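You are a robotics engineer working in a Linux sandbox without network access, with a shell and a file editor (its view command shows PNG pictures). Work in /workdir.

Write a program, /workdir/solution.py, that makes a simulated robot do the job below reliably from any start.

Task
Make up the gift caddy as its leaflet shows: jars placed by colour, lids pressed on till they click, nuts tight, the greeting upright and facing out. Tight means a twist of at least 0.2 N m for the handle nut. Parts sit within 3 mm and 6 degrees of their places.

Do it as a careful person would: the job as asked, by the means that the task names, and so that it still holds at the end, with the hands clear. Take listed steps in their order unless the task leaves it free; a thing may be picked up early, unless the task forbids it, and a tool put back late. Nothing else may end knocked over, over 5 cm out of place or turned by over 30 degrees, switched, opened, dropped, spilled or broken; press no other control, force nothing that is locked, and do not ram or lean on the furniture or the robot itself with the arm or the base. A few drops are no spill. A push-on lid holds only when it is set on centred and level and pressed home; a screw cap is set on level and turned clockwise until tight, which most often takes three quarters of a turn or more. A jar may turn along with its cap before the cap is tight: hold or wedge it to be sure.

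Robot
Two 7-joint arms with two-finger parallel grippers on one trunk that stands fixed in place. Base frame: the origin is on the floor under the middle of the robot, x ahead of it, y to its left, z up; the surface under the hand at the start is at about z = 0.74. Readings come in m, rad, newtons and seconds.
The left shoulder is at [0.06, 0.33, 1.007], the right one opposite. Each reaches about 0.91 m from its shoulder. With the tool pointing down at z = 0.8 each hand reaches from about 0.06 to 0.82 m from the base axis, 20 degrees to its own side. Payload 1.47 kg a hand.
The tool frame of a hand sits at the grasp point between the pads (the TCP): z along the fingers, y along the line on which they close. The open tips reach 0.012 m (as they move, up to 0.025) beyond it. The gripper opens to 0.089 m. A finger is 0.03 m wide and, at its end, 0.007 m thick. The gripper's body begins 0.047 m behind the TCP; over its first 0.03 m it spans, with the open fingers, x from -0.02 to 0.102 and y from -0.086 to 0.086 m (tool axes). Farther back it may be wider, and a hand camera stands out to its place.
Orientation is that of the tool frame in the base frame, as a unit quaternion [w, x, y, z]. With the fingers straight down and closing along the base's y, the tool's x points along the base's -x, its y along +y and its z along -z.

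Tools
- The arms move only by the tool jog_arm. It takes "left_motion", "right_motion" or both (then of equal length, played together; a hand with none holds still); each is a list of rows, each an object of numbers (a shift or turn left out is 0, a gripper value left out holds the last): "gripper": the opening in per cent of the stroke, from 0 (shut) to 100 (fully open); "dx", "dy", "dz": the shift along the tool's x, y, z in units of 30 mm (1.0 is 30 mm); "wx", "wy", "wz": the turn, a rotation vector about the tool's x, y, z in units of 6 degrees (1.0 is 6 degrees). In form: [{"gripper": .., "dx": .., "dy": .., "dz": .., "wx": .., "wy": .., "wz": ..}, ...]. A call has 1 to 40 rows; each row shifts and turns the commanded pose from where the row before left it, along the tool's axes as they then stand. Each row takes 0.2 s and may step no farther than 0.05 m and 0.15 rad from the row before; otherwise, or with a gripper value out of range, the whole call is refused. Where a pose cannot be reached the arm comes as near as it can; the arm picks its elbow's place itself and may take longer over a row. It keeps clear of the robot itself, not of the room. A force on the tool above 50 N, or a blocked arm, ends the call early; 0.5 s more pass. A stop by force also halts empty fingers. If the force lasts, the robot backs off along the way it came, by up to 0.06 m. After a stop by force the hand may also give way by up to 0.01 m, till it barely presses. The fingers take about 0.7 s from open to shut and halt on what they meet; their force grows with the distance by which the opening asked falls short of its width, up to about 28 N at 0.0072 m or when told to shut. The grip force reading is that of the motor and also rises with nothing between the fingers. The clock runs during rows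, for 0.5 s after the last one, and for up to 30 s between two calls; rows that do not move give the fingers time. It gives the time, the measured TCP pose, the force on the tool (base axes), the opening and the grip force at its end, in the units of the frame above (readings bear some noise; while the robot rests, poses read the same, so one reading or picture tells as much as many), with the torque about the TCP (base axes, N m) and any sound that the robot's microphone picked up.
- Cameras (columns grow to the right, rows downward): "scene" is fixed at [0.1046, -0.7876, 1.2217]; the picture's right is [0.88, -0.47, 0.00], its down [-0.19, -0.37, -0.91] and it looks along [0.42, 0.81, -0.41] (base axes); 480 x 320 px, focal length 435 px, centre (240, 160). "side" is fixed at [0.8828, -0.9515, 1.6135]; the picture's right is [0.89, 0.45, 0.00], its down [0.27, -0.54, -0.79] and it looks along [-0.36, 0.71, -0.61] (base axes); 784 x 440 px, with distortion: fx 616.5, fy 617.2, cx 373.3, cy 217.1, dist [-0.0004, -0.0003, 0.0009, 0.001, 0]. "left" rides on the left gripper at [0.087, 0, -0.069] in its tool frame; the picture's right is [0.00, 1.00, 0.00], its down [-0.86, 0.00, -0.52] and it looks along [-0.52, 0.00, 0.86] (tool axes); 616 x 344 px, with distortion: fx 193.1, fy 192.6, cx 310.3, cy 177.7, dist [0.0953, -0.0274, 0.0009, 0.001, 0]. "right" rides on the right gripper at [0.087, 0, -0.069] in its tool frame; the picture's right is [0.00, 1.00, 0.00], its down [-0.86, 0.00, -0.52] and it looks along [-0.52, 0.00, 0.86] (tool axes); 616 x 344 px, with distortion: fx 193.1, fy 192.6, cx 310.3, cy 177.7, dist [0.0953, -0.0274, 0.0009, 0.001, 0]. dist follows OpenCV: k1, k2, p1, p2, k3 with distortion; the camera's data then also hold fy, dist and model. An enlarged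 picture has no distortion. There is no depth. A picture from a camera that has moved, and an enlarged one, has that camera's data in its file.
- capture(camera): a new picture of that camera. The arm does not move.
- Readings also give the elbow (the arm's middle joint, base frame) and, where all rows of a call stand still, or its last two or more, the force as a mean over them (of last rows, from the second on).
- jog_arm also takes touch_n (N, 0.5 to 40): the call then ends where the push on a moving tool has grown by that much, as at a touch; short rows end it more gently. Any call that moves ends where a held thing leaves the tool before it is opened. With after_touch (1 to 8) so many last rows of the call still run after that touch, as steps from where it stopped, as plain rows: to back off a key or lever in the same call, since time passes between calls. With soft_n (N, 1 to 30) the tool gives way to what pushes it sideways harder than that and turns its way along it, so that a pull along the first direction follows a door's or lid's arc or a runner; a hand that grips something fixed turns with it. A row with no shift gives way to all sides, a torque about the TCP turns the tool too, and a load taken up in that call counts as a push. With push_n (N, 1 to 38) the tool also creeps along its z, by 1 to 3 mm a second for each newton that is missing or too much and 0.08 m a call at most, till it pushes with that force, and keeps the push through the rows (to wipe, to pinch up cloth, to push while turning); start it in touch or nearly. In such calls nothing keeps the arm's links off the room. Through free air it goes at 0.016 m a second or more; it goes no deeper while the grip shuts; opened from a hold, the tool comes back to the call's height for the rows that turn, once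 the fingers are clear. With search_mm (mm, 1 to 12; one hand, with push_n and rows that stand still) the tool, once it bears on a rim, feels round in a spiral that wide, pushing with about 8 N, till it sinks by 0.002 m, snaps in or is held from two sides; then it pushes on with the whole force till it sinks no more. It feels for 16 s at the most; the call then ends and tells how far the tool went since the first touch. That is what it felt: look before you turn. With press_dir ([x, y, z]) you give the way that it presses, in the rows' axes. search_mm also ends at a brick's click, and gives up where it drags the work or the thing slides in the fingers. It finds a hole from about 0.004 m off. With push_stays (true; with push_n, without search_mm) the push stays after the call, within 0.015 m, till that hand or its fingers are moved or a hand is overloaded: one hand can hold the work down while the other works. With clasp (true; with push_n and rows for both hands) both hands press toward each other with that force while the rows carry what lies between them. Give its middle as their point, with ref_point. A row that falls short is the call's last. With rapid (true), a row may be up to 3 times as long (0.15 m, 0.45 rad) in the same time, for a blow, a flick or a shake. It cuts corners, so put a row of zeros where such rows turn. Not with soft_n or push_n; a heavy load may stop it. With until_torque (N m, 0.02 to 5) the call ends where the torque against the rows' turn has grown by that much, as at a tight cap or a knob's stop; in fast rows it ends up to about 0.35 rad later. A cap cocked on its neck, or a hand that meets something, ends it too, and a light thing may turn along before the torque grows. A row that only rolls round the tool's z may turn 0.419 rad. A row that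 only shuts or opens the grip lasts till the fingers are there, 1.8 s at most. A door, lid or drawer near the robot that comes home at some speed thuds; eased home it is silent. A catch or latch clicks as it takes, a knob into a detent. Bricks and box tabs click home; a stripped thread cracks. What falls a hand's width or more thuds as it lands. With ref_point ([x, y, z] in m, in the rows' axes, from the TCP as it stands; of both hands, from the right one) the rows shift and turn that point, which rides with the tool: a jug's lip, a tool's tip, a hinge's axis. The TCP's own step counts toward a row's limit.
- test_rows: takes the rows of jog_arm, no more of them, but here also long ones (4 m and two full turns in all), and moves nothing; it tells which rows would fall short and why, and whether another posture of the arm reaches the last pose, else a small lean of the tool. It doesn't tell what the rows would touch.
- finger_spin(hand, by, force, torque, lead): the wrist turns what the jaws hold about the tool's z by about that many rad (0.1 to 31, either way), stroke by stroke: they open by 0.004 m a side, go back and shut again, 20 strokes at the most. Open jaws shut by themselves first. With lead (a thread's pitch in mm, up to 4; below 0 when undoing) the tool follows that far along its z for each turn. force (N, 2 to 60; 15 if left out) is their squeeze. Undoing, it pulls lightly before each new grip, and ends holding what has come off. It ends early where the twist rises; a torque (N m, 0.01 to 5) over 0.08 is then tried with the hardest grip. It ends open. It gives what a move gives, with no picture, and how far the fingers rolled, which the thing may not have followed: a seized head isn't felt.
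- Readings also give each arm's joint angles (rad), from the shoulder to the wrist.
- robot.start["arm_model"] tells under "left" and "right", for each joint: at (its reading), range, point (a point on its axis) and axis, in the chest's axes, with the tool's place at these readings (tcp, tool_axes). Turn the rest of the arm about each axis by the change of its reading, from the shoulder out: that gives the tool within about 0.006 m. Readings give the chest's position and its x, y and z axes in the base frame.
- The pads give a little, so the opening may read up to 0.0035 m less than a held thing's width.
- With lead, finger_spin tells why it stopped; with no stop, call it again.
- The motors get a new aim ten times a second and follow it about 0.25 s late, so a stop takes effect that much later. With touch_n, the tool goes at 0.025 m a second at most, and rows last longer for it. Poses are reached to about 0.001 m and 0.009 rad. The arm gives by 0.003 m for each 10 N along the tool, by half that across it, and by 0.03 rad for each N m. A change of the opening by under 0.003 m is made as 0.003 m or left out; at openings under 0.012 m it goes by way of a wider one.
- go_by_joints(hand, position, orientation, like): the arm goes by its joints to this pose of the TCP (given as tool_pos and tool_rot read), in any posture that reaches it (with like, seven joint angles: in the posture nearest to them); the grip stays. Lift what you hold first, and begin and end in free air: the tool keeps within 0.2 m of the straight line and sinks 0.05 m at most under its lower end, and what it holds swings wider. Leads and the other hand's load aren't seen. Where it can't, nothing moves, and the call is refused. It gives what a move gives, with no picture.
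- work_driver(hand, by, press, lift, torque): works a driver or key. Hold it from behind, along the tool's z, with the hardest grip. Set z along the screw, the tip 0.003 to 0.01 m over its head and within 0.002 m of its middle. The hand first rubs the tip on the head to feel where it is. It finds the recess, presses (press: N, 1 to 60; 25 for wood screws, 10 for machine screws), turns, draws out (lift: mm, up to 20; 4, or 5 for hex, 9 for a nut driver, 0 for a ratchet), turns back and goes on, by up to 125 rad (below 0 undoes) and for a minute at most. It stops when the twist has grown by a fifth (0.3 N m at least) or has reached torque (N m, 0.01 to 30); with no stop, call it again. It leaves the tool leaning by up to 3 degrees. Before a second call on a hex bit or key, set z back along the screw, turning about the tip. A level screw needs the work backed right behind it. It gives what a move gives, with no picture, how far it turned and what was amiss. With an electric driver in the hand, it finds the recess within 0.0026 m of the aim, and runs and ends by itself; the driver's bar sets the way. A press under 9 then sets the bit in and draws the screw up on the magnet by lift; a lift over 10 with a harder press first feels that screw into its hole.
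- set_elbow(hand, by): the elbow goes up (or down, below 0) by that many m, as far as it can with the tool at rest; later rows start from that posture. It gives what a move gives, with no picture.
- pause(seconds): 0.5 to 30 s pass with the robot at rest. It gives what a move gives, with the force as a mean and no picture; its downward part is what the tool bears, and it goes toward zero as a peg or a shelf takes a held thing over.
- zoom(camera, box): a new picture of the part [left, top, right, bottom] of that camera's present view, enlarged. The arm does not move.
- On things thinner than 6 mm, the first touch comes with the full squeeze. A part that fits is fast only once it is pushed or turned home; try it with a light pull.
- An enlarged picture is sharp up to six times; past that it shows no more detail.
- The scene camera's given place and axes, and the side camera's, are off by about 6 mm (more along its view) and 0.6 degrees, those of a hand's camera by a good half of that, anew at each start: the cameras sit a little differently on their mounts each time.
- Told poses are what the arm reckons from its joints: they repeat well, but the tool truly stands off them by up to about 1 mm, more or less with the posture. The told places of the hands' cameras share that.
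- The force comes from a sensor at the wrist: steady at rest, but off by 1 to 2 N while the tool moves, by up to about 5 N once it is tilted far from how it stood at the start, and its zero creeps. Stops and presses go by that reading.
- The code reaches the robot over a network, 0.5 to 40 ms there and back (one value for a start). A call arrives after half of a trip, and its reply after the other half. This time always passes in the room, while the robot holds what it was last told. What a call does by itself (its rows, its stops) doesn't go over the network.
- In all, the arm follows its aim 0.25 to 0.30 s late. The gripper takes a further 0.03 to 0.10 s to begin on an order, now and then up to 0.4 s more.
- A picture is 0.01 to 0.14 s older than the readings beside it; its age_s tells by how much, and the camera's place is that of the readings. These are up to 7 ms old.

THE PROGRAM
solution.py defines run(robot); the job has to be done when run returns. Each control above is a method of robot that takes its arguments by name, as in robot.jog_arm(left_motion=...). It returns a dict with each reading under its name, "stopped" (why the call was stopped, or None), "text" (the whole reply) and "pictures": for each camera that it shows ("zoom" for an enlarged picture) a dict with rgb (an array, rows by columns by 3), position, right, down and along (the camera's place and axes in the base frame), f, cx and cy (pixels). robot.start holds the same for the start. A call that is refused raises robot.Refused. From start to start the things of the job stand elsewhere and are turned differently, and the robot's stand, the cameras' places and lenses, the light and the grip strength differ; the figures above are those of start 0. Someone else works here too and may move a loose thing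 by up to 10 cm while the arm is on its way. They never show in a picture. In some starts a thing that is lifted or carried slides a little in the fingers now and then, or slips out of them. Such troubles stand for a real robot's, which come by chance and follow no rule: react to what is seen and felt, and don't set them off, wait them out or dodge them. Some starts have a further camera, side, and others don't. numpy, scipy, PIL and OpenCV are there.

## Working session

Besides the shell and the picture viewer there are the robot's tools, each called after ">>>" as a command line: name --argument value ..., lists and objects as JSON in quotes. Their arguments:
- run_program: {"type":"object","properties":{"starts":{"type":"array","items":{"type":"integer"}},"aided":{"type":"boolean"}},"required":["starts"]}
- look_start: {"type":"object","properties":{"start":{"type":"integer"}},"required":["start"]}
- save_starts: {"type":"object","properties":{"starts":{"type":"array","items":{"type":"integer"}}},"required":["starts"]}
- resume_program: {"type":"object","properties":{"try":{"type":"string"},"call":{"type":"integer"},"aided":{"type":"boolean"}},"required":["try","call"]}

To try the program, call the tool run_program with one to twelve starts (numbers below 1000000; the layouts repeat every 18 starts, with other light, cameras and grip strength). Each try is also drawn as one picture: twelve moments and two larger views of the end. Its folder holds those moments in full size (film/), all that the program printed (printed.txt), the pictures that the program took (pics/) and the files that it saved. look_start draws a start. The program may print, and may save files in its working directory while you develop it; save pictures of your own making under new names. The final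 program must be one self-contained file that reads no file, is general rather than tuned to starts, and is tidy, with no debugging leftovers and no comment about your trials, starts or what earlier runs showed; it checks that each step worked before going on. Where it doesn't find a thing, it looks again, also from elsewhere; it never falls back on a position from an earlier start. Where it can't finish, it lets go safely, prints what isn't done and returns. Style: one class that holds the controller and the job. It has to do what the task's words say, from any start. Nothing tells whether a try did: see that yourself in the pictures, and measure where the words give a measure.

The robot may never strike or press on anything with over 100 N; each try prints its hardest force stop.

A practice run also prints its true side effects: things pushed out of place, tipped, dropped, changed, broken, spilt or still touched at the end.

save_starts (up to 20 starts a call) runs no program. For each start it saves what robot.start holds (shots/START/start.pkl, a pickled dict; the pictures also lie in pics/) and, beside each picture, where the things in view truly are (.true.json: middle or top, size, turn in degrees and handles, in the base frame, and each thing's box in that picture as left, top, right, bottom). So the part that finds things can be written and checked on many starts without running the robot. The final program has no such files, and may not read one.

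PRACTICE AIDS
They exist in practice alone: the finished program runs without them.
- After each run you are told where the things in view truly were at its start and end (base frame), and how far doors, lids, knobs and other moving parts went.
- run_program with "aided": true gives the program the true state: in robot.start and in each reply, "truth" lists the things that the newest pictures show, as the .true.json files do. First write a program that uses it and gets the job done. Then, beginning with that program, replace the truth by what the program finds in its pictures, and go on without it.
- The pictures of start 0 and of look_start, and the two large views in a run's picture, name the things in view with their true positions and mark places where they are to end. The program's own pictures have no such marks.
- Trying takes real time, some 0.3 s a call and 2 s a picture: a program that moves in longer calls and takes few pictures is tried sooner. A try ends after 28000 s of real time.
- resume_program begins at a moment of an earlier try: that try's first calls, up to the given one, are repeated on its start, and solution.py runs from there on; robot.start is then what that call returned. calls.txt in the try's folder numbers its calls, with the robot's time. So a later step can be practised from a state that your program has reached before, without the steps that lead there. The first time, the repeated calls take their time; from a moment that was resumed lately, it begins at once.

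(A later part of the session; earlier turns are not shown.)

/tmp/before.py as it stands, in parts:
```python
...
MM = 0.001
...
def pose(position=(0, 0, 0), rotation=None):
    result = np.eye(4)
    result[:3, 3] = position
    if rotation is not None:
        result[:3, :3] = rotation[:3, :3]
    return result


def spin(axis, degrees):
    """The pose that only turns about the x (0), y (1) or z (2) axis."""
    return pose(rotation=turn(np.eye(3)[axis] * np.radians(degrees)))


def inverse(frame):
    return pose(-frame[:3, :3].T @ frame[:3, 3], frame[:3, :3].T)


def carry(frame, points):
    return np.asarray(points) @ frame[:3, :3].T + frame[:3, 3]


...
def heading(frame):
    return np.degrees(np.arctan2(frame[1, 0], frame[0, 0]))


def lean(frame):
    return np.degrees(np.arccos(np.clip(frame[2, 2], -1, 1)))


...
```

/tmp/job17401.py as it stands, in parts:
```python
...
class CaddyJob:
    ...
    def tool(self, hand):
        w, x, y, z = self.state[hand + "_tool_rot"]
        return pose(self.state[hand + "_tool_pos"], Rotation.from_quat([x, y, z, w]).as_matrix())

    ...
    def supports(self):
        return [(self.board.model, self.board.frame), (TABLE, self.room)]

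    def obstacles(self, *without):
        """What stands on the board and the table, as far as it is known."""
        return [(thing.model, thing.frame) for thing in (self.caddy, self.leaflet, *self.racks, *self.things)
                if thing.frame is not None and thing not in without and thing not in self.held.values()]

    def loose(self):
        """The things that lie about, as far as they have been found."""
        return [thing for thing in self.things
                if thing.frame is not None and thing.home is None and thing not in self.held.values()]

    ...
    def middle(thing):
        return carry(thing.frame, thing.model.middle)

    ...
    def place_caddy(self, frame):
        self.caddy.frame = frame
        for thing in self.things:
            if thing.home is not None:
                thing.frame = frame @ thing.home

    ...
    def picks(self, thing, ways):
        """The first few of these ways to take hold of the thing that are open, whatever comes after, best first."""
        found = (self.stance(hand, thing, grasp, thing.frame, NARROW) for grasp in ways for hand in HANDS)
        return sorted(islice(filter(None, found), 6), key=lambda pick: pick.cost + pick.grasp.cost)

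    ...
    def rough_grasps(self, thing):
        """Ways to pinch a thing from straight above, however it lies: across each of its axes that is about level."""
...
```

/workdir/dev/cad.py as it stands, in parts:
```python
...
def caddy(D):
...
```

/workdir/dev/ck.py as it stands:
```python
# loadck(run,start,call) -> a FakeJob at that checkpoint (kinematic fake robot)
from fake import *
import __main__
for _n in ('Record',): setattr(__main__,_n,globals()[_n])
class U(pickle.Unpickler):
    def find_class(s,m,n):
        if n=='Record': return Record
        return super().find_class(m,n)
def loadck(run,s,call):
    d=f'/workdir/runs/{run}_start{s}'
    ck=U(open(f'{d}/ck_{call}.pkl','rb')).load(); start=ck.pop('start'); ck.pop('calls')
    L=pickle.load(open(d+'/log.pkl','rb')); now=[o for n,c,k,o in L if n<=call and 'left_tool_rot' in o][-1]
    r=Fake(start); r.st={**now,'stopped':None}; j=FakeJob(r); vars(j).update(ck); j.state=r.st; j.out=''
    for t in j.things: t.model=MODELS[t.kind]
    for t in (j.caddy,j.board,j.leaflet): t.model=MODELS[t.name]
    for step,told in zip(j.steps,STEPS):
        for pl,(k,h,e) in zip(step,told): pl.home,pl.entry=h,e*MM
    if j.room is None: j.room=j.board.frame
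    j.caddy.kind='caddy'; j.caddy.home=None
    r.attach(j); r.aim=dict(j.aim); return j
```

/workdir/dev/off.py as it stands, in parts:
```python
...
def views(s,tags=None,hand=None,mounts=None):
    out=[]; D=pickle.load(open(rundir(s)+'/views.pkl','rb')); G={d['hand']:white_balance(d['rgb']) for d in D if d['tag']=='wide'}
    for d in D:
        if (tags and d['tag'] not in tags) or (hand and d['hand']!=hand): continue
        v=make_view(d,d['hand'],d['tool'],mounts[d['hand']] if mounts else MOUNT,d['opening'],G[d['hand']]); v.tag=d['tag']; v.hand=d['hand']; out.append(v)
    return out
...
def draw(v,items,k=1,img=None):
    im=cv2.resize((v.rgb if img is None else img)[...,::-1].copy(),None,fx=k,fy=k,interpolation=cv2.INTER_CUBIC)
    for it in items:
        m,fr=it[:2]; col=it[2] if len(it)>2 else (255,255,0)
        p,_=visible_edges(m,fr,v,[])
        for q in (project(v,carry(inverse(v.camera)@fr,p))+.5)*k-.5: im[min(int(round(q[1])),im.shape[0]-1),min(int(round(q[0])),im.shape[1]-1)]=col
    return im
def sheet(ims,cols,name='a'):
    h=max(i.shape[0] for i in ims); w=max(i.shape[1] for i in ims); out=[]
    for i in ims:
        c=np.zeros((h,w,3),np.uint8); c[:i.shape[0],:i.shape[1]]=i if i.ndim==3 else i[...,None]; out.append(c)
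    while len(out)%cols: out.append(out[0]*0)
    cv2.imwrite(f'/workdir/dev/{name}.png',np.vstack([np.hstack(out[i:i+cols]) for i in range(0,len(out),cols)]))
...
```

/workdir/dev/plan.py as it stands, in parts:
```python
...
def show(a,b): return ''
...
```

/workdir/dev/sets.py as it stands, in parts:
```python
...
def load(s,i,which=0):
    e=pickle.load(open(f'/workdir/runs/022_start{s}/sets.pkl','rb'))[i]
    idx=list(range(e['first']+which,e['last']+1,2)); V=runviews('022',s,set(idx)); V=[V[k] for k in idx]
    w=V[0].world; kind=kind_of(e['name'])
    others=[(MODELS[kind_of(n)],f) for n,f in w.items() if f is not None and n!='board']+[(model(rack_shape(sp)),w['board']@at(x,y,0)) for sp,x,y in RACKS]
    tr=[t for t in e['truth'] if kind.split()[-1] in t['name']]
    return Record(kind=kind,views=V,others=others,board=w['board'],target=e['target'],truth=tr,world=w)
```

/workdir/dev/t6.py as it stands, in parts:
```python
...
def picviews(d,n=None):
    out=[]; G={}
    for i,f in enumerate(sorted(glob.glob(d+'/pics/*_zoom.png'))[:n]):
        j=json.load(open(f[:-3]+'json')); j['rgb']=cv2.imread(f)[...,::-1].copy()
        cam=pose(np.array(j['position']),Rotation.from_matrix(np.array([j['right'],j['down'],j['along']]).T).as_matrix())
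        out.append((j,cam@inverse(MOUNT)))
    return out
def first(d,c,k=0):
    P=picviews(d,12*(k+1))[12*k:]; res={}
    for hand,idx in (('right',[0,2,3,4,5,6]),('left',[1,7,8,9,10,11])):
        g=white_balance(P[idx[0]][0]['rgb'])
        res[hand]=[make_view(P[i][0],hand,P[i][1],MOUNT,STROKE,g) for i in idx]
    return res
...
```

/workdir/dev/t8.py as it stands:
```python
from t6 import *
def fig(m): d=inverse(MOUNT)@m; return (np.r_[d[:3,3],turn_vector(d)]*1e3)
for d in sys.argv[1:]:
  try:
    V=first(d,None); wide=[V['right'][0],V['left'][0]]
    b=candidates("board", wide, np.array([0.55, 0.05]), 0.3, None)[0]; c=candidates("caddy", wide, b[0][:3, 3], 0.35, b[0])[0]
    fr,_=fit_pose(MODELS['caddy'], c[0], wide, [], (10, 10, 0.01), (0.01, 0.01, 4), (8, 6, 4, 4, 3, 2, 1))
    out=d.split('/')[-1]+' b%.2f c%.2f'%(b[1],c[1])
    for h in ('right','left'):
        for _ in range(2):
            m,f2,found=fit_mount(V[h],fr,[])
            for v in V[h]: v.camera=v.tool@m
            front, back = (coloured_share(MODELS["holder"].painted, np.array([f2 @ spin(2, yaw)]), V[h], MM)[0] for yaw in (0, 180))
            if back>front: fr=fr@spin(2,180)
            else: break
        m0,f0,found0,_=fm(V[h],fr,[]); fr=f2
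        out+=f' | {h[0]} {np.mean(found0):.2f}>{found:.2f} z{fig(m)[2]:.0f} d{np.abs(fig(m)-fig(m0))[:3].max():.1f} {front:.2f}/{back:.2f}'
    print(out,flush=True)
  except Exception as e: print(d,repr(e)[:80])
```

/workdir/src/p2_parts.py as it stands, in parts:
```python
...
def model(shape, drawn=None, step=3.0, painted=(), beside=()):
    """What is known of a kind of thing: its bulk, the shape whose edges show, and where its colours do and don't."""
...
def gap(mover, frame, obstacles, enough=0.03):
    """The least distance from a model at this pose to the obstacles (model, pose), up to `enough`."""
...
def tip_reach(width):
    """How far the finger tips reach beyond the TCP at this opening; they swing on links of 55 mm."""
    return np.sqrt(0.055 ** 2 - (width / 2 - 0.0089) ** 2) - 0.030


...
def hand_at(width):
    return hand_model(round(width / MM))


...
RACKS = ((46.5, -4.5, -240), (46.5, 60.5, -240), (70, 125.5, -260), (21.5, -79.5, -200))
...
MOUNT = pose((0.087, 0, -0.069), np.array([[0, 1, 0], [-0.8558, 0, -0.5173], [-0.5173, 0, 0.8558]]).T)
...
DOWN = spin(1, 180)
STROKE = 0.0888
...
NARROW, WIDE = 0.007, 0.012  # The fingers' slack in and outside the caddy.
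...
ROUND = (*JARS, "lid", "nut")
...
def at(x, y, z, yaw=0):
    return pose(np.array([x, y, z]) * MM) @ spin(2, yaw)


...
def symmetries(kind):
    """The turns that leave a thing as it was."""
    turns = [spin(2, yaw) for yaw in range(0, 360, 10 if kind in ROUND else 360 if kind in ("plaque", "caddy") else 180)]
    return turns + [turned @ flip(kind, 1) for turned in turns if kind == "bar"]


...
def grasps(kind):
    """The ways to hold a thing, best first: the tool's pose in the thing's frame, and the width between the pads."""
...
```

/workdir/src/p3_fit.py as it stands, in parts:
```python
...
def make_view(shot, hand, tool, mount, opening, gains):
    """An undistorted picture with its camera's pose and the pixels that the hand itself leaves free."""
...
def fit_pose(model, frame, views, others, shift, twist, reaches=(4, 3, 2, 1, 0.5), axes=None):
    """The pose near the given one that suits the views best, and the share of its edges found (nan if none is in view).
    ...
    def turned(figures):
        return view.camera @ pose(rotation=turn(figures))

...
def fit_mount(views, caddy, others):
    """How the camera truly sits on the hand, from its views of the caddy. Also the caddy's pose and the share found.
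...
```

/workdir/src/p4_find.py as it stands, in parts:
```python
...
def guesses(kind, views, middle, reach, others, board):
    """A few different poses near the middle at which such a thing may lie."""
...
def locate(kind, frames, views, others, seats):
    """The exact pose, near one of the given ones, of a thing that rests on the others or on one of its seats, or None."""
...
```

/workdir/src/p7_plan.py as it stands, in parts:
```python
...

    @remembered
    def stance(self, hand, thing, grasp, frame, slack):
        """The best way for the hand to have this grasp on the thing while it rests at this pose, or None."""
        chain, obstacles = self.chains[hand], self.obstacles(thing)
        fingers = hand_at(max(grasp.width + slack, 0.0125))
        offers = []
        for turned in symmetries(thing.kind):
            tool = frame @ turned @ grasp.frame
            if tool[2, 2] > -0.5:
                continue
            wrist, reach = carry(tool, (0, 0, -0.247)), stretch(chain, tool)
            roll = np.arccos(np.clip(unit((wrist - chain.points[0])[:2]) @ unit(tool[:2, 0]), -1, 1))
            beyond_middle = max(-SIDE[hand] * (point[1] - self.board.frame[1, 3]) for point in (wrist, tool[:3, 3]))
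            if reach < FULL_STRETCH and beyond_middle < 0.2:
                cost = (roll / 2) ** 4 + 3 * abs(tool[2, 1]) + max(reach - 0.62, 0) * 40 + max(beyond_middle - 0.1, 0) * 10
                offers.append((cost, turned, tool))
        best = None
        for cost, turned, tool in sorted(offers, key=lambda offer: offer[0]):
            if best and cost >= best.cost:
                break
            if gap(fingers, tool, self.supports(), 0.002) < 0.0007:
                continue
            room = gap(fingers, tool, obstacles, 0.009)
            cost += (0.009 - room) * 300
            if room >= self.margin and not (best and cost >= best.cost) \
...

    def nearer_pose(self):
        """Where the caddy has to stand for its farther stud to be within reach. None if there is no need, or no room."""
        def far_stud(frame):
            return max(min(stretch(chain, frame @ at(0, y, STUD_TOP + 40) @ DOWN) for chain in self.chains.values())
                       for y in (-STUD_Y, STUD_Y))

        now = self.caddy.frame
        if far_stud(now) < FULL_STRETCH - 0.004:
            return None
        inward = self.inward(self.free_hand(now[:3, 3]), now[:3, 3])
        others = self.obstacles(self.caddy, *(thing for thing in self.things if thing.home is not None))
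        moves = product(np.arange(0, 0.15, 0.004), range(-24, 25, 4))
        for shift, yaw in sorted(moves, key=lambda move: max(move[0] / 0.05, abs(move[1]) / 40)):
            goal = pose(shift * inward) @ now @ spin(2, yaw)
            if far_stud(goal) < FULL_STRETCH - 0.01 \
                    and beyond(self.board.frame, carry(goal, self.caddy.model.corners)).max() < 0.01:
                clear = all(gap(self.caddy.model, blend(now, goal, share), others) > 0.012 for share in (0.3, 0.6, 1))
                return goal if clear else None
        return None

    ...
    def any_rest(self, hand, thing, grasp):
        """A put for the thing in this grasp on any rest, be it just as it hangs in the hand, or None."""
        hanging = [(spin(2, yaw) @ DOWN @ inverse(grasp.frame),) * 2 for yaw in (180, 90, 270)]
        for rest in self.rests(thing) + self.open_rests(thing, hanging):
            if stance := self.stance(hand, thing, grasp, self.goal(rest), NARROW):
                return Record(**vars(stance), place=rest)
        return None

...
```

View /workdir/dev/a.png

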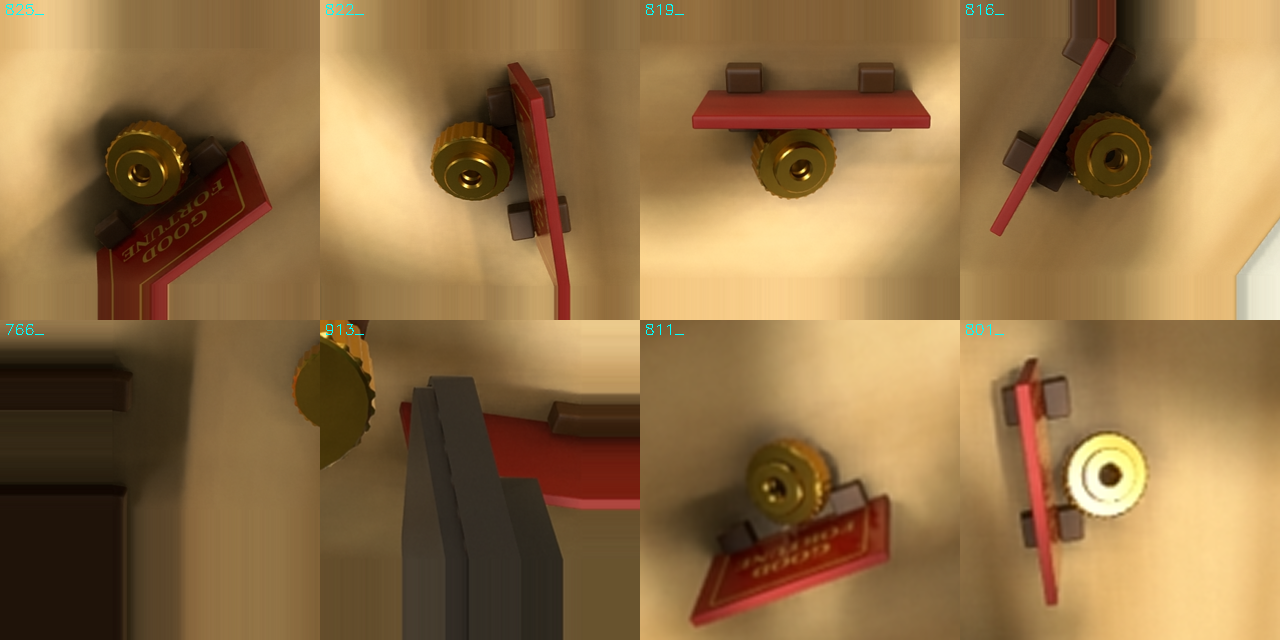

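```bash
cd /workdir/dev; grep -n "def grasps" -B2 -A62 ../src/p2_parts.py | cut -d- -f2- | cut -c1-150; grep -n "def rack_shape" -A8 ../src/p2_parts.py; grep -n "^ROUND\|^WIDE\|^NARROW\|NARROW =\|ROUND =" ../src/*.py; grep -n "def tip_reach" -A5 ../src/*.py | cut -d- -f3-; grep "CK .* PLAN [0-9.]* nut" ../runs/037_start111/printed.txt | cut -c1-80
```

```text
@lru_cache(maxsize=None)
292:def grasps(kind):
    """The ways to hold a thing, best first: the tool's pose in the thing's frame, and the width between the pads."""
    model, found = MODELS[kind], []
    if kind == "caddy":
        return [Record(frame=at(0, y, POST_TOP - 14, yaw) @ DOWN @ pose((0, 0, -tip_reach(POST_WIDTH))),
                       width=POST_WIDTH, cost=0)
                for y in (-STUD_Y, STUD_Y) for yaw in (90, 270)]
    for axis, origin, ways in zip((0, 2), (pose(), pose(model.middle) @ spin(1, 90)), pinches(kind)):
        width = 2 * model.half[axis]
        for offset, height, tilt, depth, cost in ways:
            frame = origin @ at(0, offset, height, 90) @ spin(1, tilt) @ DOWN @ pose((0, 0, depth * MM - tip_reach(width)))
            if gap(hand_at(width + WIDE), frame, [(model, pose())]) > 0.004:
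                found += [Record(frame=turned @ frame, width=width, cost=cost) for turned in likenesses(kind)]
    return sorted(found, key=lambda grasp: grasp.cost)


# ---------------------------------------------------------------- room to move

def lowest(bodies, frame):
    """The height of the lowest point of the bodies (model, pose in the tool's frame) with the tool at this pose."""
    return min(carry(frame @ place, body.hull)[:, 2].min() for body, place in bodies)


def skyline(obstacles):
    """A function that tells how far some points must rise to pass over the obstacles and the board with room to spare."""
    corner, cell = np.array([-0.3, -1.0]), 0.004
    heights = np.full((550, 450), BOARD_TOP, np.float32)
    solids = [carry(frame, rim(solid, 0)) for other, frame in obstacles for solid in other.shape]
    for points in sorted(solids, key=lambda points: points[:, 2].max()):
        cells = np.round((points[:, :2] - corner) / cell).astype(np.int32)
        cv2.fillConvexPoly(heights, cv2.convexHull(cells), max(float(points[:, 2].max()), BOARD_TOP))
    heights = cv2.dilate(heights, cv2.getStructuringElement(cv2.MORPH_ELLIPSE, (7, 7))) + 0.018

    def wanting(points):
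        cells = np.clip(np.round((points[..., :2] - corner) / cell).astype(int), 0, (449, 549))
        return (heights[cells[..., 1], cells[..., 0]] - points[..., 2]).max(-1)

    return wanting


# ---------------------------------------------------------------- the arms' joints

def arm_chain(told, chest):
    """The arm's joint axes and tool pose with all joints at zero, in the base frame."""
    points, axes = carry(chest, told["point"]), unit(np.array(told["axis"]) @ chest[:3, :3].T)
    tool = chest @ pose(told["tcp"], Rotation.from_matrix(np.array(told["tool_axes"]).T).as_matrix())
    for i, angle in enumerate(told["at"]):
        back = pose(points[i]) @ pose(rotation=turn(-angle * axes[i])) @ pose(-points[i])
        points[i + 1:], axes[i + 1:], tool = carry(back, points[i + 1:]), axes[i + 1:] @ back[:3, :3].T, back @ tool
    return Record(points=points, axes=axes, tool=tool, limits=np.array(told["range"]))


def forward(chain, angles):
    """The tool's pose, and each joint's point and axis, at these joint angles."""
    rotation, shift, points, axes = np.eye(3), np.zeros(3), [], []
    for point, axis, angle in zip(chain.points, chain.axes, angles):
        points.append(rotation @ point + shift)
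        axes.append(rotation @ axis)
        rotation = rotation @ turn(axis * angle)
        shift = points[-1] - rotation @ point
    return pose(shift, rotation) @ chain.tool, np.array(points), np.array(axes)


70:def rack_shape(spacing, x=0, y=0):
71-    return [box((x + s * 2.6, x + s * 10.6), (y + t * spacing - 6, y + t * spacing + 6), (0, 8))
72-            for s in (-1, 1) for t in (-1, 1)]
73-
74-
75-def tip_reach(width):
76-    """How far the finger tips reach beyond the TCP at this opening; they swing on links of 55 mm."""
77-    return np.sqrt(0.055 ** 2 - (width / 2 - 0.0089) ** 2) - 0.030
78-
../src/p2_parts.py:198:NARROW, WIDE = 0.007, 0.012  # The fingers' slack in and outside the caddy.
../src/p2_parts.py:201:ROUND = (*JARS, "lid", "nut")
../src/p2_parts.py:75:def tip_reach(width):
    """How far the finger tips reach beyond the TCP at this opening; they swing on links of 55 mm."""
    return np.sqrt(0.055 ** 2 - (width / 2 - 0.0089) ** 2) - 0.030


@lru_cache(maxsize=None)
CK 729 PLAN 1262.4 nut 17 right 180 0.6
CK 814 PLAN 1498.9 nut 16 right 180 0.0
CK 846 PLAN 1561.5 nut 16 left 180 0.9
```

```bash
cd /workdir/dev; grep -n "def pinches" -A26 ../src/p2_parts.py | cut -d- -f2- | cut -c1-160; cat > s147.py <<'E'
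from ck import *
from t6 import picviews,first
import builtins; P=builtins.print
def state():
    j=loadck('037',111,814); j.margin=.002
    nut=next(t for t in j.loose() if t.kind=='nut')
    try: nut.frame=np.load('/tmp/nut147.npy')
    except Exception:
        d='/workdir/runs/040_start147'; V=first(d,None)['right']
        m,fr,f=fit_mount(V,j.caddy.frame,[]); views=[]
        for n in (816,819,822,825,811):
            s=json.load(open(f'{d}/pics/{n}_zoom.json')); s['rgb']=cv2.imread(f'{d}/pics/{n}_zoom.png')[...,::-1].copy()
            cam=pose(np.array(s['position']),Rotation.from_matrix(np.array([s['right'],s['down'],s['along']]).T).as_matrix())
            views.append(make_view(s,'right',cam@inverse(MOUNT),m,STROKE,V[0].gains))
        others=j.obstacles(nut)+j.supports()
        fr=locate('nut',guesses('nut',views,np.array([.444,-.074,.777]),.05,others,j.board.frame),views,others,[])
        np.save('/tmp/nut147.npy',fr); nut.frame=fr
    nut.studied=True
    return j,nut
if __name__=='__main__':
    j,nut=state(); P((j.middle(nut)*1e3).round(1),lean(nut.frame),[(t.kind,(j.middle(t)*1e3).round()) for t in j.loose()], gap(nut.model,nut.frame,j.obstacles(nut)))
    for mg in (.002,.0007,.0002):
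        j.margin=mg; j.plans={}; P(mg,len(j.picks(nut,grasps('nut'))),len(j.rough_grasps(nut)),len(j.picks(nut,j.rough_grasps(nut))))
E
python3 s147.py 2>&1 | cut -c1-250 | tail
```

```text
251:def pinches(kind):
    """The ways to pinch a thing across its x, and across its z with its x turned up.

    Each is (offset along its y, height of the finger tips, tilt about the line on which they close,
    further depth, cost), in mm and degrees. In the second list the heights count from the thing's middle.
    """
    def both(values):
        return sorted({side * value for value in values for side in (-1, 1)})

    def corner(tilt):
        return 16 * abs(np.sin(np.radians(tilt)))

    if kind in JARS:
        ways = ((39, 0, 0, 0), (42, 10, 0, 1), (33, 20, 0, 2), (29, 32, 3, 3), (29, 45, 7, 3.5), (28, 56, 9, 4),
                (28, 75, 12, 3.5), (28, 90, 14, 3), (28, 90, 8, 5), (17, 90, 14, 4))
        return [(0, height, tilt, depth, cost) for height, size, depth, cost in ways for tilt in both([size])], \
            [(0, 0, 0, 0, 5), (0, 13, 0, 0, 7)]
    if kind in ("lid", "nut"):
        ways = [(0, 3, 0, 0, 0), (0, 5, 0, 0, 0.3), (0, 8 if kind == "lid" else 6, 0, 0, 2)]
        ways += [(0, 2 + corner(tilt), tilt, 0, abs(tilt) / 12) for tilt in both((10, 20))]
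        ways += [(-0.8 * corner(90 - tilt) * np.sign(tilt), 2 + corner(tilt), tilt, 0, 4) for tilt in both((35, 50))]
        return ways + [(0, 7, tilt, 9, 3 + (90 - abs(tilt)) / 30) for tilt in both((65, 90))], []
    if kind == "bar":
        return [(offset, height + corner(tilt), tilt, 0, abs(tilt) / 15 + abs(abs(offset) - 40) / 30 + height / 8)
                for offset in both((0, 40, 70, 95)) for height, tilts in ((2.5, (0, 10, 20)), (6, (0,)))
                for tilt in both(tilts)], \
            [(offset, -8 + corner(tilt), tilt, 0, 1 + abs(tilt) / 15 + abs(offset) / 60)
[452.3 -73.5 770.1] 69.62195170820421 [('nut', array([452., -74., 770.])), ('plaque', array([465., -81., 774.]))] -0.0019973653821463502
0.002 3 20 0
0.0007 3 20 0
0.0002 3 20 0
```

```bash
cd /workdir/dev; grep -n "^def guesses" -A42 ../src/p4_find.py | cut -d- -f2- | cut -c1-160;  grep -n "^def locate" -A42 ../src/p4_find.py | cut -d- -f2- | cut -c1-160; grep -n '"nut"' ../src/p2_parts.py | cut -c1-200
```

```text
394:def guesses(kind, views, middle, reach, others, board):
    """A few different poses near the middle at which such a thing may lie."""
    model, kept = MODELS[kind], []
    colour = model.painted[0][0] if model.painted else None
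    for frame in colour_guesses(model, views, middle, reach, others) if kind in JARS \
            else wire_guesses(model, wires(views, colour, middle, reach, others)):
        if len(kept) < 5 and all(max(misplacement(kind, frame @ turned, other)) > 0.005
                                 for other in kept for turned in likenesses(kind)):
            kept.append(frame)
    if kind in JARS:
        kept += [frame for frame, _ in candidates(kind, views, middle, reach, board, 2)]
    return kept


def ends_matched(model, frame, views, others):
    """The pose slid along the thing's length till its cross edges lie best on those in the pictures."""
    shifts = np.arange(-25, 26)[:, None] * MM * frame[:3, 1]
    scores = -np.linalg.norm(shifts, axis=1)
    for view in views:
        points, tangents = visible_edges(model, frame, view, [])
        across = np.abs(tangents[:, 1]) < 0.8
        points, tangents = carry(frame, points[across]), tangents[across] @ frame[:3, :3].T
        if len(points):
            points = points + shifts[:, None]
            seen = unhidden(view, points.reshape(-1, 3), others).reshape(len(shifts), -1)
            backing = edge_support(view, carry(inverse(view.camera), points), tangents @ view.camera[:3, :3], MM)
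            scores += (seen * backing).sum(1)
    return pose(shifts[scores.argmax()]) @ frame


def levelled(kind, frame, others):
    """The pose with a slight lean taken out and set down on what lies just under it, or None if it leans more."""
    model, up = MODELS[kind], frame[2, :3]
    slight = np.abs(up) < 0.16
    if kind in ROUND:
        slight[:2] = np.hypot(*up[:2]) < 0.16
    if slight.sum() < (1 if kind in ROUND else 2):
        return None
    middle = carry(frame, model.middle)
    frame = pose(middle) @ inverse(aimed(frame[:3, :3] @ (up * ~slight))) @ pose(-middle) @ frame
    frame = lifted(frame, 0.003)
    drop = gap(model, frame, others, 0.007)
    return lifted(frame, -drop) if 0 < drop < 0.006 else None
439:def locate(kind, frames, views, others, seats):
    """The exact pose, near one of the given ones, of a thing that rests on the others or on one of its seats, or None."""
    model, offers = MODELS[kind], []
    bulks = [model, Record(**{**vars(model), "shape": []})] if kind == "lid" else [model]  # A lid is hollow.
    rough = [fit_pose(model, frame @ turned, views, others, (4, 4, 4), (6, 6, 6), (4, 3, 2))[0]
             for frame, turned in product(frames, [pose()] if kind in PRINT else likenesses(kind))]
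    slid = [(frame, ends_matched(model, frame, views, others)) for frame in rough if kind not in ROUND]
    for frame in rough + [after for before, after in slid if np.abs(after - before).max() > 1.5 * MM]:
        frame, found = fit_pose(model, frame, views, others, (3, 3, 3), (4, 4, 4), (1.5, 1, 0.5, 0.5))
        level = levelled(kind, frame, others)
        if level is not None:
            level, share = fit_pose(model, level, views, others, (2, 2, 0.01), (0.01, 0.01, 3), (2, 1, 0.5, 0.5))
            frame, found = (level, share) if share > found - 0.13 else (frame, found)
        coloured = coloured_share(model.painted, frame @ np.array(likenesses(kind)), views, MM).max() if model.painted else 1
        afloat = min(abs(gap(body, frame, others, 0.008)) for body in bulks)
        apart = min(distance_to(other.shape, carry(inverse(place) @ frame, model.middle)) for other, place in others)
        if found > 0.6 and coloured > 0.5 \
                and any(np.all(np.array(misplacement(kind, frame, seat)) < (0.004, 0.009)) for seat in seats):
            afloat, apart = 0.0, np.inf
        count = sum(len(visible_edges(model, frame, view, others)[0]) for view in views)
        print("  LOC", kind, round(found, 2), round(coloured, 2), round(afloat * 1000, 1), count, (carry(frame, model.middle) * 1000).round(1), round(lean(frame
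        if found > 0.5 and coloured > 0.2 and afloat < 0.006 and apart > 0.4 * model.half.min() - MM:
            offers.append(((found - 0.45 - 30 * max(afloat - MM, 0)) * count, frame))
    frame = max(offers, key=lambda offer: offer[0])[1] if offers else None
    printed = offers and kind in PRINT and (kind not in JARS or 45 < lean(frame) < 135)
    return right_way(kind, frame, views, others) if printed else frame

153:    "nut": plain(cylinder(13.8, (4, 14)), (10, 1, 2), 4, 1.0, "brass", shape=[cylinder(13.8, (4, 14)), cylinder(8.8, (0, 4))],
201:ROUND = (*JARS, "lid", "nut")
202:FASTENED = ("lid", "nut")
219:    [("nut", at(0, y, POST_TOP + 12), STUD_TOP - POST_TOP - 12) for y in (STUD_Y, -STUD_Y)],
268:    if kind in ("lid", "nut"):
```

```bash
cd /workdir/dev; cat > t10.py <<'E'
from ck import *
from t6 import picviews,first
import builtins,off; P=builtins.print
j=loadck('037',111,814); nut=next(t for t in j.loose() if t.kind=='nut')
d='/workdir/runs/040_start147'; V=first(d,None)['right']
m,fr,f=fit_mount(V,j.caddy.frame,[]); P(f,show(fr,j.caddy.frame))
def mk(ns):
    views=[]
    for n in ns:
        s=json.load(open(f'{d}/pics/{n}_zoom.json')); s['rgb']=cv2.imread(f'{d}/pics/{n}_zoom.png')[...,::-1].copy()
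        cam=pose(np.array(s['position']),Rotation.from_matrix(np.array([s['right'],s['down'],s['along']]).T).as_matrix())
        views.append(make_view(s,'right',cam@inverse(MOUNT),m,STROKE,V[0].gains))
    return views
P([int(f.split('/')[-1].split('_')[0]) for f in sorted(glob.glob(d+'/pics/[78]??_zoom.png'))][14:50])
views=mk((816,819,822,825))
pl=next(t for t in j.loose() if t.kind=='plaque'); pl.frame,f=fit_pose(pl.model,pl.frame,views,[],(3,3,1),(5,5,3)); P('plaque',f,j.middle(pl))
others=j.obstacles(nut)+j.supports()
g=pose((.444,-.074,.763))@spin(0,180)@pose(-nut.model.middle)
fr=locate('nut',[g],views,others,[]); P(None if fr is None else (carry(fr,nut.model.middle),lean(fr)))
fr2,f=fit_pose(nut.model,g,views,others,(4,4,4),(15,15,6),(4,4,3,3,2,1,.5)); P(carry(fr2,nut.model.middle),lean(fr2),f)
np.save('/tmp/nut147.npy',fr2)
sheet([draw(v,[(nut.model,fr2),*[(r.model,r.frame,(0,255,0)) for r in j.racks]]) for v in views],2)
E
python3 t10.py 2>&1 | cut -c1-250 | tail; python3 s147.py | cut -c1-250
```

```text
0.9098115964494021 
[750, 751, 756, 758, 761, 763, 766, 768, 770, 773, 777, 779, 792, 795, 801, 803, 806, 808, 811, 814, 816, 819, 822, 825, 831, 833, 838, 839, 840, 841]
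plaque 0.6300703281466757 [ 0.46461452 -0.08105135  0.77351625]
None
[ 0.44560082 -0.07441659  0.76404011] 169.41267726525317 0.45635344310093473
[445.6 -74.4 764. ] 169.41267726525317 [('nut', array([446., -74., 764.])), ('plaque', array([465., -81., 774.]))] -0.0010493866496650867
0.002 0 20 4
0.0007 0 20 4
0.0002 0 20 4
```

View /workdir/dev/a.png

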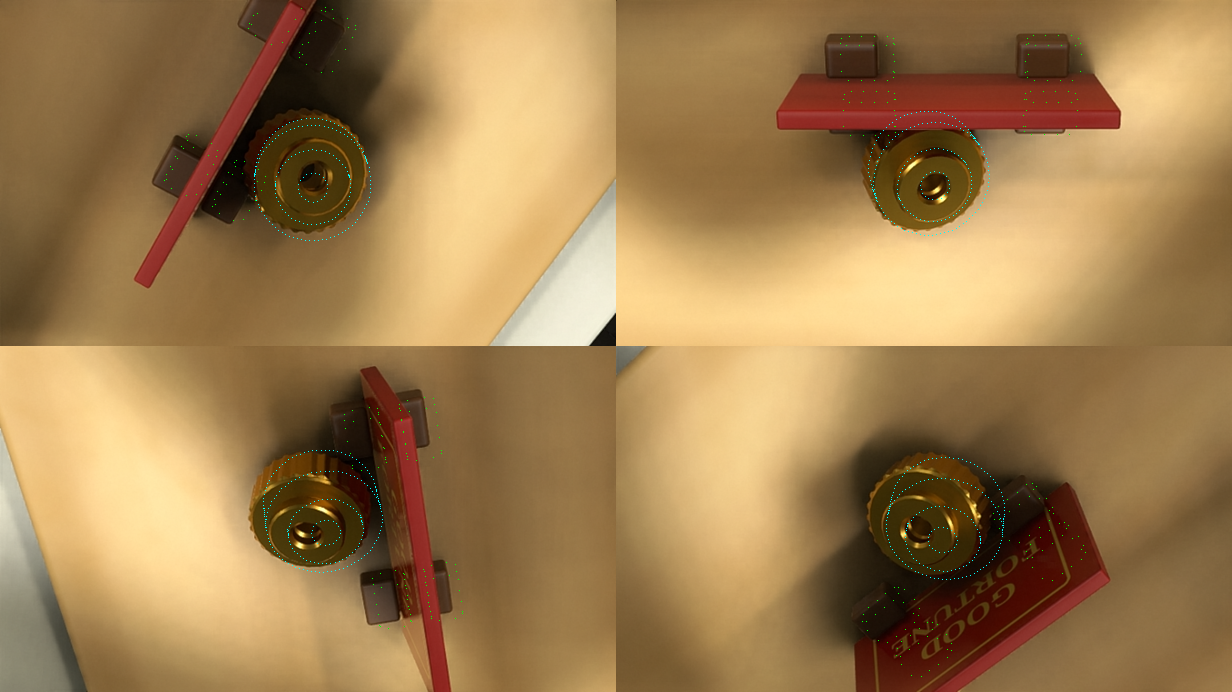

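```bash
cd /workdir/dev; cat > s147.py <<'E'
from ck import *
from t6 import picviews,first
import builtins,off; P=builtins.print
d='/workdir/runs/040_start147'
def mk(ns,m,g):
    views=[]
    for n in ns:
        s=json.load(open(f'{d}/pics/{n}_zoom.json')); s['rgb']=cv2.imread(f'{d}/pics/{n}_zoom.png')[...,::-1].copy()
        cam=pose(np.array(s['position']),Rotation.from_matrix(np.array([s['right'],s['down'],s['along']]).T).as_matrix())
        views.append(make_view(s,'right',cam@inverse(MOUNT),m,STROKE,g))
    return views
def state(fresh=False):
    j=loadck('037',111,814); j.margin=.002
    nut=next(t for t in j.loose() if t.kind=='nut'); pl=next(t for t in j.loose() if t.kind=='plaque')
    if fresh:
        V=first(d,None); M={}; fr=j.caddy.frame
        for h in ('right','left'):
            M[h],fr,f=fit_mount(V[h],fr,[])
            for v in V[h]: v.camera=v.tool@M[h]
        b,f=fit_pose(j.board.model,j.board.frame,V['right']+V['left'],[(j.caddy.model,fr)],(10, 10, 0.01), (0.01, 0.01, 2), (10, 8, 6, 4, 2, 1))
        P('board',f,show(b,j.board.frame),(b-j.board.frame)[:3,3].round(4))
        j.board.frame=b
        for r,(sp,x,y) in zip(j.racks,RACKS): r.frame=b@at(x,y,0)
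        g=V['right'][0].gains; rv=mk((801,803,806,808,811,814),M['right'],g); sv=mk((816,819,822,825),M['right'],g)
        pl.frame,f=fit_pose(pl.model,pl.frame,rv,[],(4,4,1),(5,5,3)); P('plaque',f,j.middle(pl))
        others=j.obstacles(nut)+j.supports()
        n1=locate('nut',guesses('nut',rv,np.array([.42,-.09,.777]),.16,others,b),rv,others,[]); P(carry(n1,nut.model.middle),lean(n1))
        n2=locate('nut',[n1],sv,others,[]); P(carry(n2,nut.model.middle),lean(n2))
        sheet([draw(v,[(nut.model,n2),*[(r.model,r.frame,(0,255,0)) for r in j.racks]]) for v in sv],2)
        pickle.dump((M,b,pl.frame,n2,fr,{h:V[h][0].gains for h in V}),open('s147.pkl','wb'))
    j.mount,j.board.frame,pl.frame,nut.frame,fr,j.gains=pickle.load(open('s147.pkl','rb')); j.room=j.board.frame
    for r,(sp,x,y) in zip(j.racks,RACKS): r.frame=j.board.frame@at(x,y,0)
    j.place_caddy(fr); nut.studied=True
    return j,nut
if __name__=='__main__':
    j,nut=state(len(sys.argv)>1); P((j.middle(nut)*1e3).round(1),lean(nut.frame), gap(nut.model,nut.frame,j.obstacles(nut)))
    for mg in (.002,.0007,.0002):
        j.margin=mg; j.plans={}; P(mg,len(j.picks(nut,grasps('nut'))),len(j.rough_grasps(nut)),len(j.picks(nut,j.rough_grasps(nut))))
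E
python3 s147.py f 2>&1 | cut -c1-250 | tail
```

```text
  File "/workdir/dev/s147.py", line 36, in <module>
    j,nut=state(len(sys.argv)>1); P((j.middle(nut)*1e3).round(1),lean(nut.frame), gap(nut.model,nut.frame,j.obstacles(nut)))
          ~~~~~^^^^^^^^^^^^^^^^^
  File "/workdir/dev/s147.py", line 28, in state
    n2=locate('nut',[n1],sv,others,[]); P(carry(n2,nut.model.middle),lean(n2))
                                          ~~~~~^^^^^^^^^^^^^^^^^^^^^
  File "/workdir/src/p1_geom.py", line 54, in carry
    return np.asarray(points) @ frame[:3, :3].T + frame[:3, 3]
                                ~~~~~^^^^^^^^
TypeError: 'NoneType' object is not subscriptable
```

View /workdir/dev/a.png

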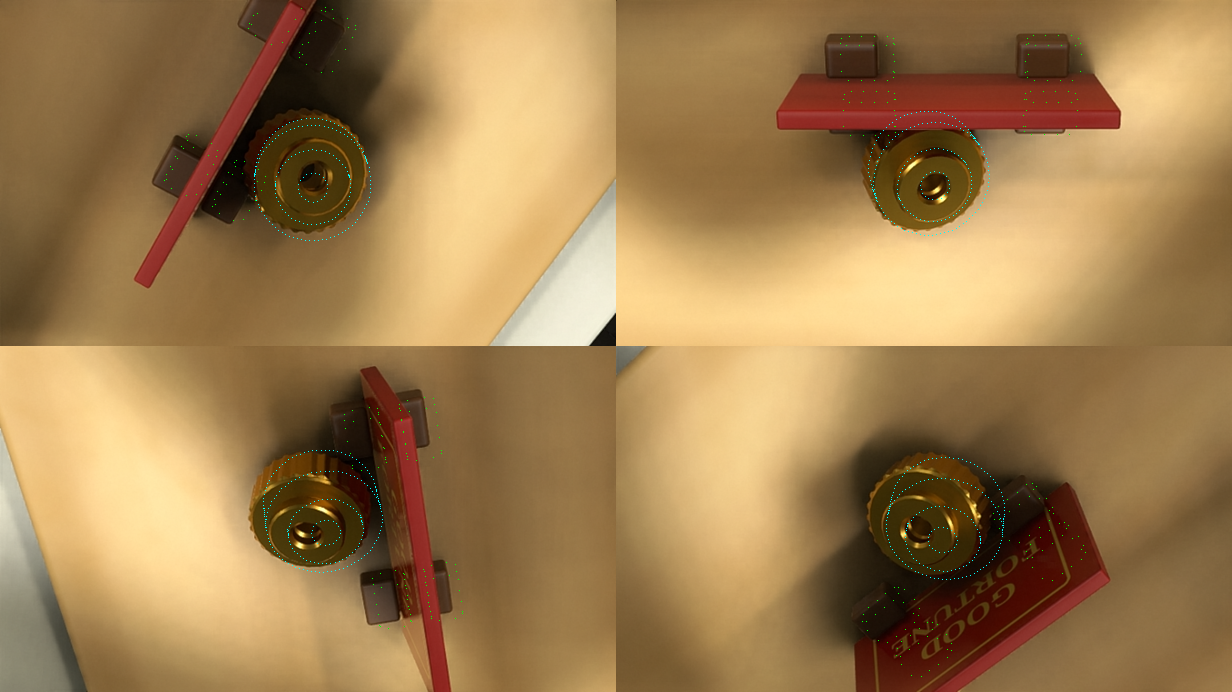

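```bash
cd /workdir/dev; grep -n "^HANDS" ../src/*.py; sed -i "s/(('right',\[0,2,3,4,5,6\]),('left',\[1,7,8,9,10,11\]))/(('left',[1,2,3,4,5,6]),('right',[0,7,8,9,10,11]))/; s/for h in ('right','left'):/for h in ('left','right'):/" t6.py t8.py s147.py; sed -i "s/sorted(glob.glob(d+'\/pics\/\*_zoom.png'))/sorted(glob.glob(d+'\/pics\/*_zoom.png'),key=lambda f:int(f.split('\/')[-1].split('_')[0]))/" t6.py; python3 t6.py 040_start149 040_start146 040_start145 040_start161 | cut -c1-200; python3 s147.py f 2>&1 | cut -c1-250 | tail
```

```text
../src/p2_parts.py:193:HANDS = ("left", "right")
040_start149 board 0.93 caddy 0.90 l [0.94 0.86 0.93 0.88 0.91 0.93] 0.18/0.00 r [0.58 0.5  0.32 0.42 0.56 0.53] 0.06/0.00 [453.1  -3.4 752. ] 1.2
040_start146 board 0.93 caddy 0.87 l [0.94 0.86 0.91 0.9  0.94 0.93] 0.17/0.00 r [0.87 0.81 0.81 0.88 0.89 0.84] 0.19/0.00 [525.6 120.3 752. ] -0.1
040_start145 board 0.93 caddy 0.83 l [0.85 0.87 0.89 0.95 0.92 0.92] 0.32/0.00 r [0.84 0.81 0.88 0.8  0.88 0.86] 0.29/0.00 [673.5 171.4 752. ] 0.1
040_start161 board 0.94 caddy 0.89 l [0.9  0.88 0.88 0.9  0.89 0.89] 0.10/0.00 r [0.88 0.88 0.88 0.9  0.88 0.91] 0.27/0.00 [649.3 110.4 752. ] 90.9
  File "/workdir/dev/s147.py", line 36, in <module>
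    j,nut=state(len(sys.argv)>1); P((j.middle(nut)*1e3).round(1),lean(nut.frame), gap(nut.model,nut.frame,j.obstacles(nut)))
          ~~~~~^^^^^^^^^^^^^^^^^
  File "/workdir/dev/s147.py", line 28, in state
    n2=locate('nut',[n1],sv,others,[]); P(carry(n2,nut.model.middle),lean(n2))
                                          ~~~~~^^^^^^^^^^^^^^^^^^^^^
  File "/workdir/src/p1_geom.py", line 54, in carry
    return np.asarray(points) @ frame[:3, :3].T + frame[:3, 3]
                                ~~~~~^^^^^^^^
TypeError: 'NoneType' object is not subscriptable
```

```bash
cd /workdir/dev; python3 t8.py $(head -18 /tmp/l.txt) > /tmp/a.txt 2>&1 & python3 t8.py $(tail -18 /tmp/l.txt) > /tmp/b.txt 2>&1; wait; cat /tmp/a.txt /tmp/b.txt | awk '{print $1,$5,$6,$7,$8,$11,$12,$13,$14}' | awk '{ if ($5!="d0.0" || $9!="d0.0") print; else n++} END {print n" unchanged"}'; cat /tmp/a.txt /tmp/b.txt | grep -o ">0\.[0-9]*" | sort | sed -n '1p;$p'; python3 s147.py f 2>&1 | cut -c1-250 | head -4; sed -n '/^7[0-9][0-9] /p;/^8[0-3][0-9] /p' ../runs/040_start147/calls.txt | grep -n zoom | awk '{printf "%s ", $2}' | tail -c 300
```

```text
040_start149 l 0.91>0.91 z-3 d0.0 r 0.49>0.89 z8 d12.0
35 unchanged
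>0.82
>0.93
board 0.6857749835477884  [-0.0006  0.0008 -0.    ]
plaque 0.6754724384169991 [ 0.46476896 -0.08097701  0.77480265]
[ 0.39145685 -0.18459862  0.75898164] 7.644969746292923e-05
Traceback (most recent call last):
1201.7 1205.0 1208.4 1212.0 1216.5 1221.4 1231.9 1237.9 1264.7 1268.9 1282.7 1286.3 1291.5 1295.0 1299.6 1306.4 1317.6 1320.8 1327.3 1331.7 1344.2 1350.1 1360.9 1360.9 1361.1 1361.2 
```

```bash
cd /workdir/dev; sed -i "s/np.array(\[.42,-.09,.777\]),.16/np.array([.444,-.074,.777]),.06/" s147.py; python3 s147.py f 2>&1 | cut -c1-250 | tail -8
```

```text
board 0.6857749835477884  [-0.0006  0.0008 -0.    ]
plaque 0.6754724384169991 [ 0.46476896 -0.08097701  0.77480265]
[ 0.4447498  -0.07544223  0.76297565] 156.47480082547656
[ 0.44462463 -0.07583408  0.76244176] 158.91066024261758
[444.6 -75.8 762.4] 158.91066024261758 0.0008996927857778789
0.002 0 20 0
0.0007 0 20 0
0.0002 0 20 0
```

View /workdir/dev/a.png

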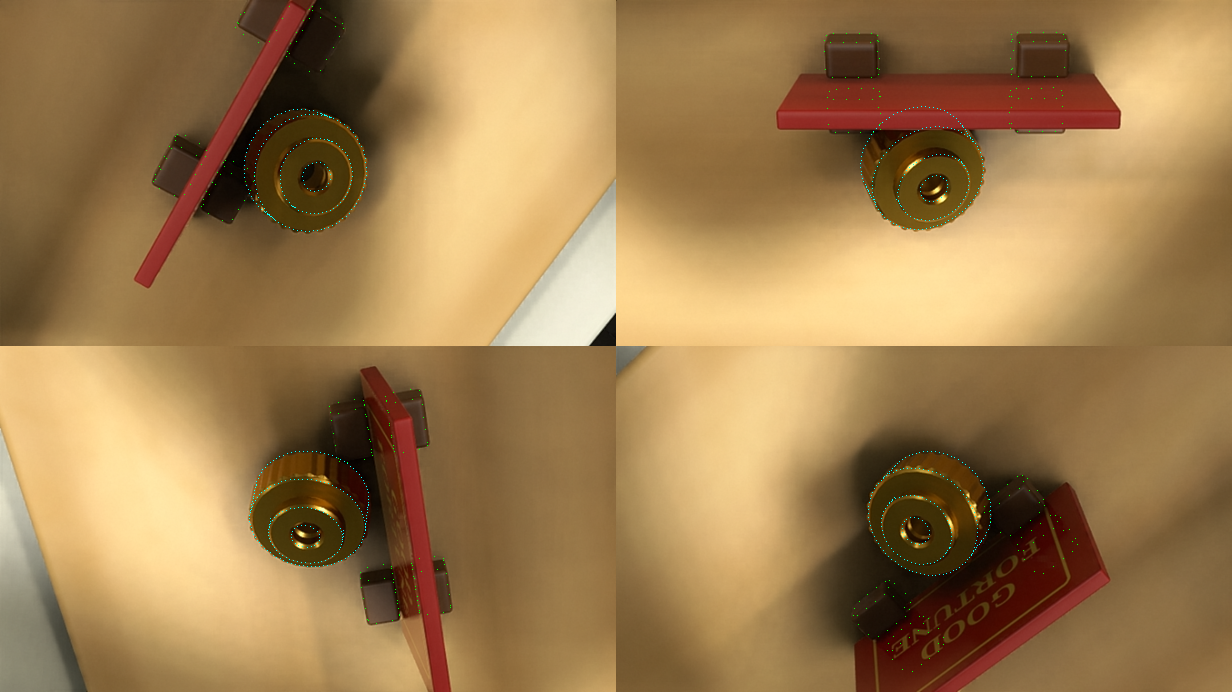

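```bash
cd /workdir; grep -n "def symmetries" -A8 src/p2_parts.py | cut -d- -f2-; python3 - <<'E'
p='src/p7_plan.py'; s=open(p).read()
a=s.index('    @remembered\n    def rough_grasps'); b=s.index('    def nearer_pose')
s=s[:a]+'''    @remembered
    def rough_grasps(self, thing):
        """Ways with room to pinch a thing from above, however it lies: off its middle, high up or leaning, if need be."""
        points, obstacles, found = carry(thing.frame, thing.model.hull), self.obstacles(thing), []
        foot = pose(np.r_[self.middle(thing)[:2], points[:, 2].min() + MM])
        yaws = {(round(np.degrees(np.arctan2(y, x))) + side) % 360 for turned in symmetries(thing.kind)
                for x, y, z in (thing.frame @ turned)[:3, :3].T if abs(z) < 0.6 for side in (90, -90)}
        for yaw, share, rise, tilt in product(sorted(yaws), (0, 0.35, -0.35, 0.7, -0.7), (0, 0.25, 0.5), (0, 25, -25)):
            length, _, height = np.ptp(carry(spin(2, -yaw), points), axis=0)
            offset = share * (0.016 if thing.kind in ROUND else length / 2)
            tips = foot @ spin(2, yaw) @ pose((offset, 0, rise * height + 0.007 * bool(tilt))) @ spin(1, tilt) @ DOWN
            along, across, depth = carry(inverse(tips), points).T
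            covered = across[(np.abs(along) < 0.014) & (depth < -2 * MM)]
            width = np.ptp(covered) if len(covered) > 10 else np.inf
            if width < STROKE - WIDE:
                tool = tips @ pose((0, covered.min() + width / 2, -tip_reach(width)))
                fingers = hand_at(max(width + NARROW, 0.0125))
                room = gap(fingers, tool, obstacles, 0.005)
                if room >= self.margin and gap(fingers, tool, [(thing.model, thing.frame)]) > 0.002:
                    cost = abs(share) + 3 * rise + abs(tilt) / 20 + (0.005 - room) * 200
                    found.append(Record(frame=inverse(thing.frame) @ tool, width=width, cost=cost))
        return sorted(found, key=lambda grasp: grasp.cost)

'''+s[b:]
open(p,'w').write(s)
E
cd dev; cat > t11.py <<'E'
from s147 import *
j,nut=state(); j.plans={}; t0=time.time(); R=j.rough_grasps(nut); P(len(R),round(time.time()-t0,1))
for p in j.picks(nut,R):
    tool=nut.frame@p.turned@p.grasp.frame
    P(p.hand,round(p.grasp.width*1e3,1),round(p.grasp.cost,2),round(p.cost,2),(carry(tool,(0,0,tip_reach(p.grasp.width)))-j.middle(nut)).round(4),round(heading(tool)),round(lean(tool)),bool(j.any_rest(p.hand,nut,p.grasp)))
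j.first=j.caddy.frame; P(go(j))
E
python3 t11.py 2>&1 | cut -c1-250 | tail -12
```

```text
232:def symmetries(kind):
    """The turns that leave a thing as it was."""
    turns = [spin(2, yaw) for yaw in range(0, 360, 10 if kind in ROUND else 360 if kind in ("plaque", "caddy") else 180)]
    return turns + [turned @ flip(kind, 1) for turned in turns if kind == "bar"]


def likenesses(kind):
    """The turns that leave a thing's bulk as it was, but not the thing: where its notch, mouth or greeting lies."""
    return [pose()] + [flip(kind, axis) for axis in {"plaque": (0, 1, 2), "bar": ()}.get(kind, (1,))]
4 2.4
right 29.2 1.71 1.59 [-0.0112  0.0003 -0.0052] 2 180 True
left 29.2 1.71 2.57 [-0.0112  0.0003 -0.0052] 2 180 True
left 29.2 1.71 4.22 [-0.0112  0.0003 -0.0052] -178 180 True
 | nut r>rest S4 r14>H l74 | que S4+1 r3 <right gap [ 2.  -0.3] ('rack', array([467., -50., 820.]), 3) @insert>travel>move>jog>call> S4+1 clock 1762 cpu 11
```

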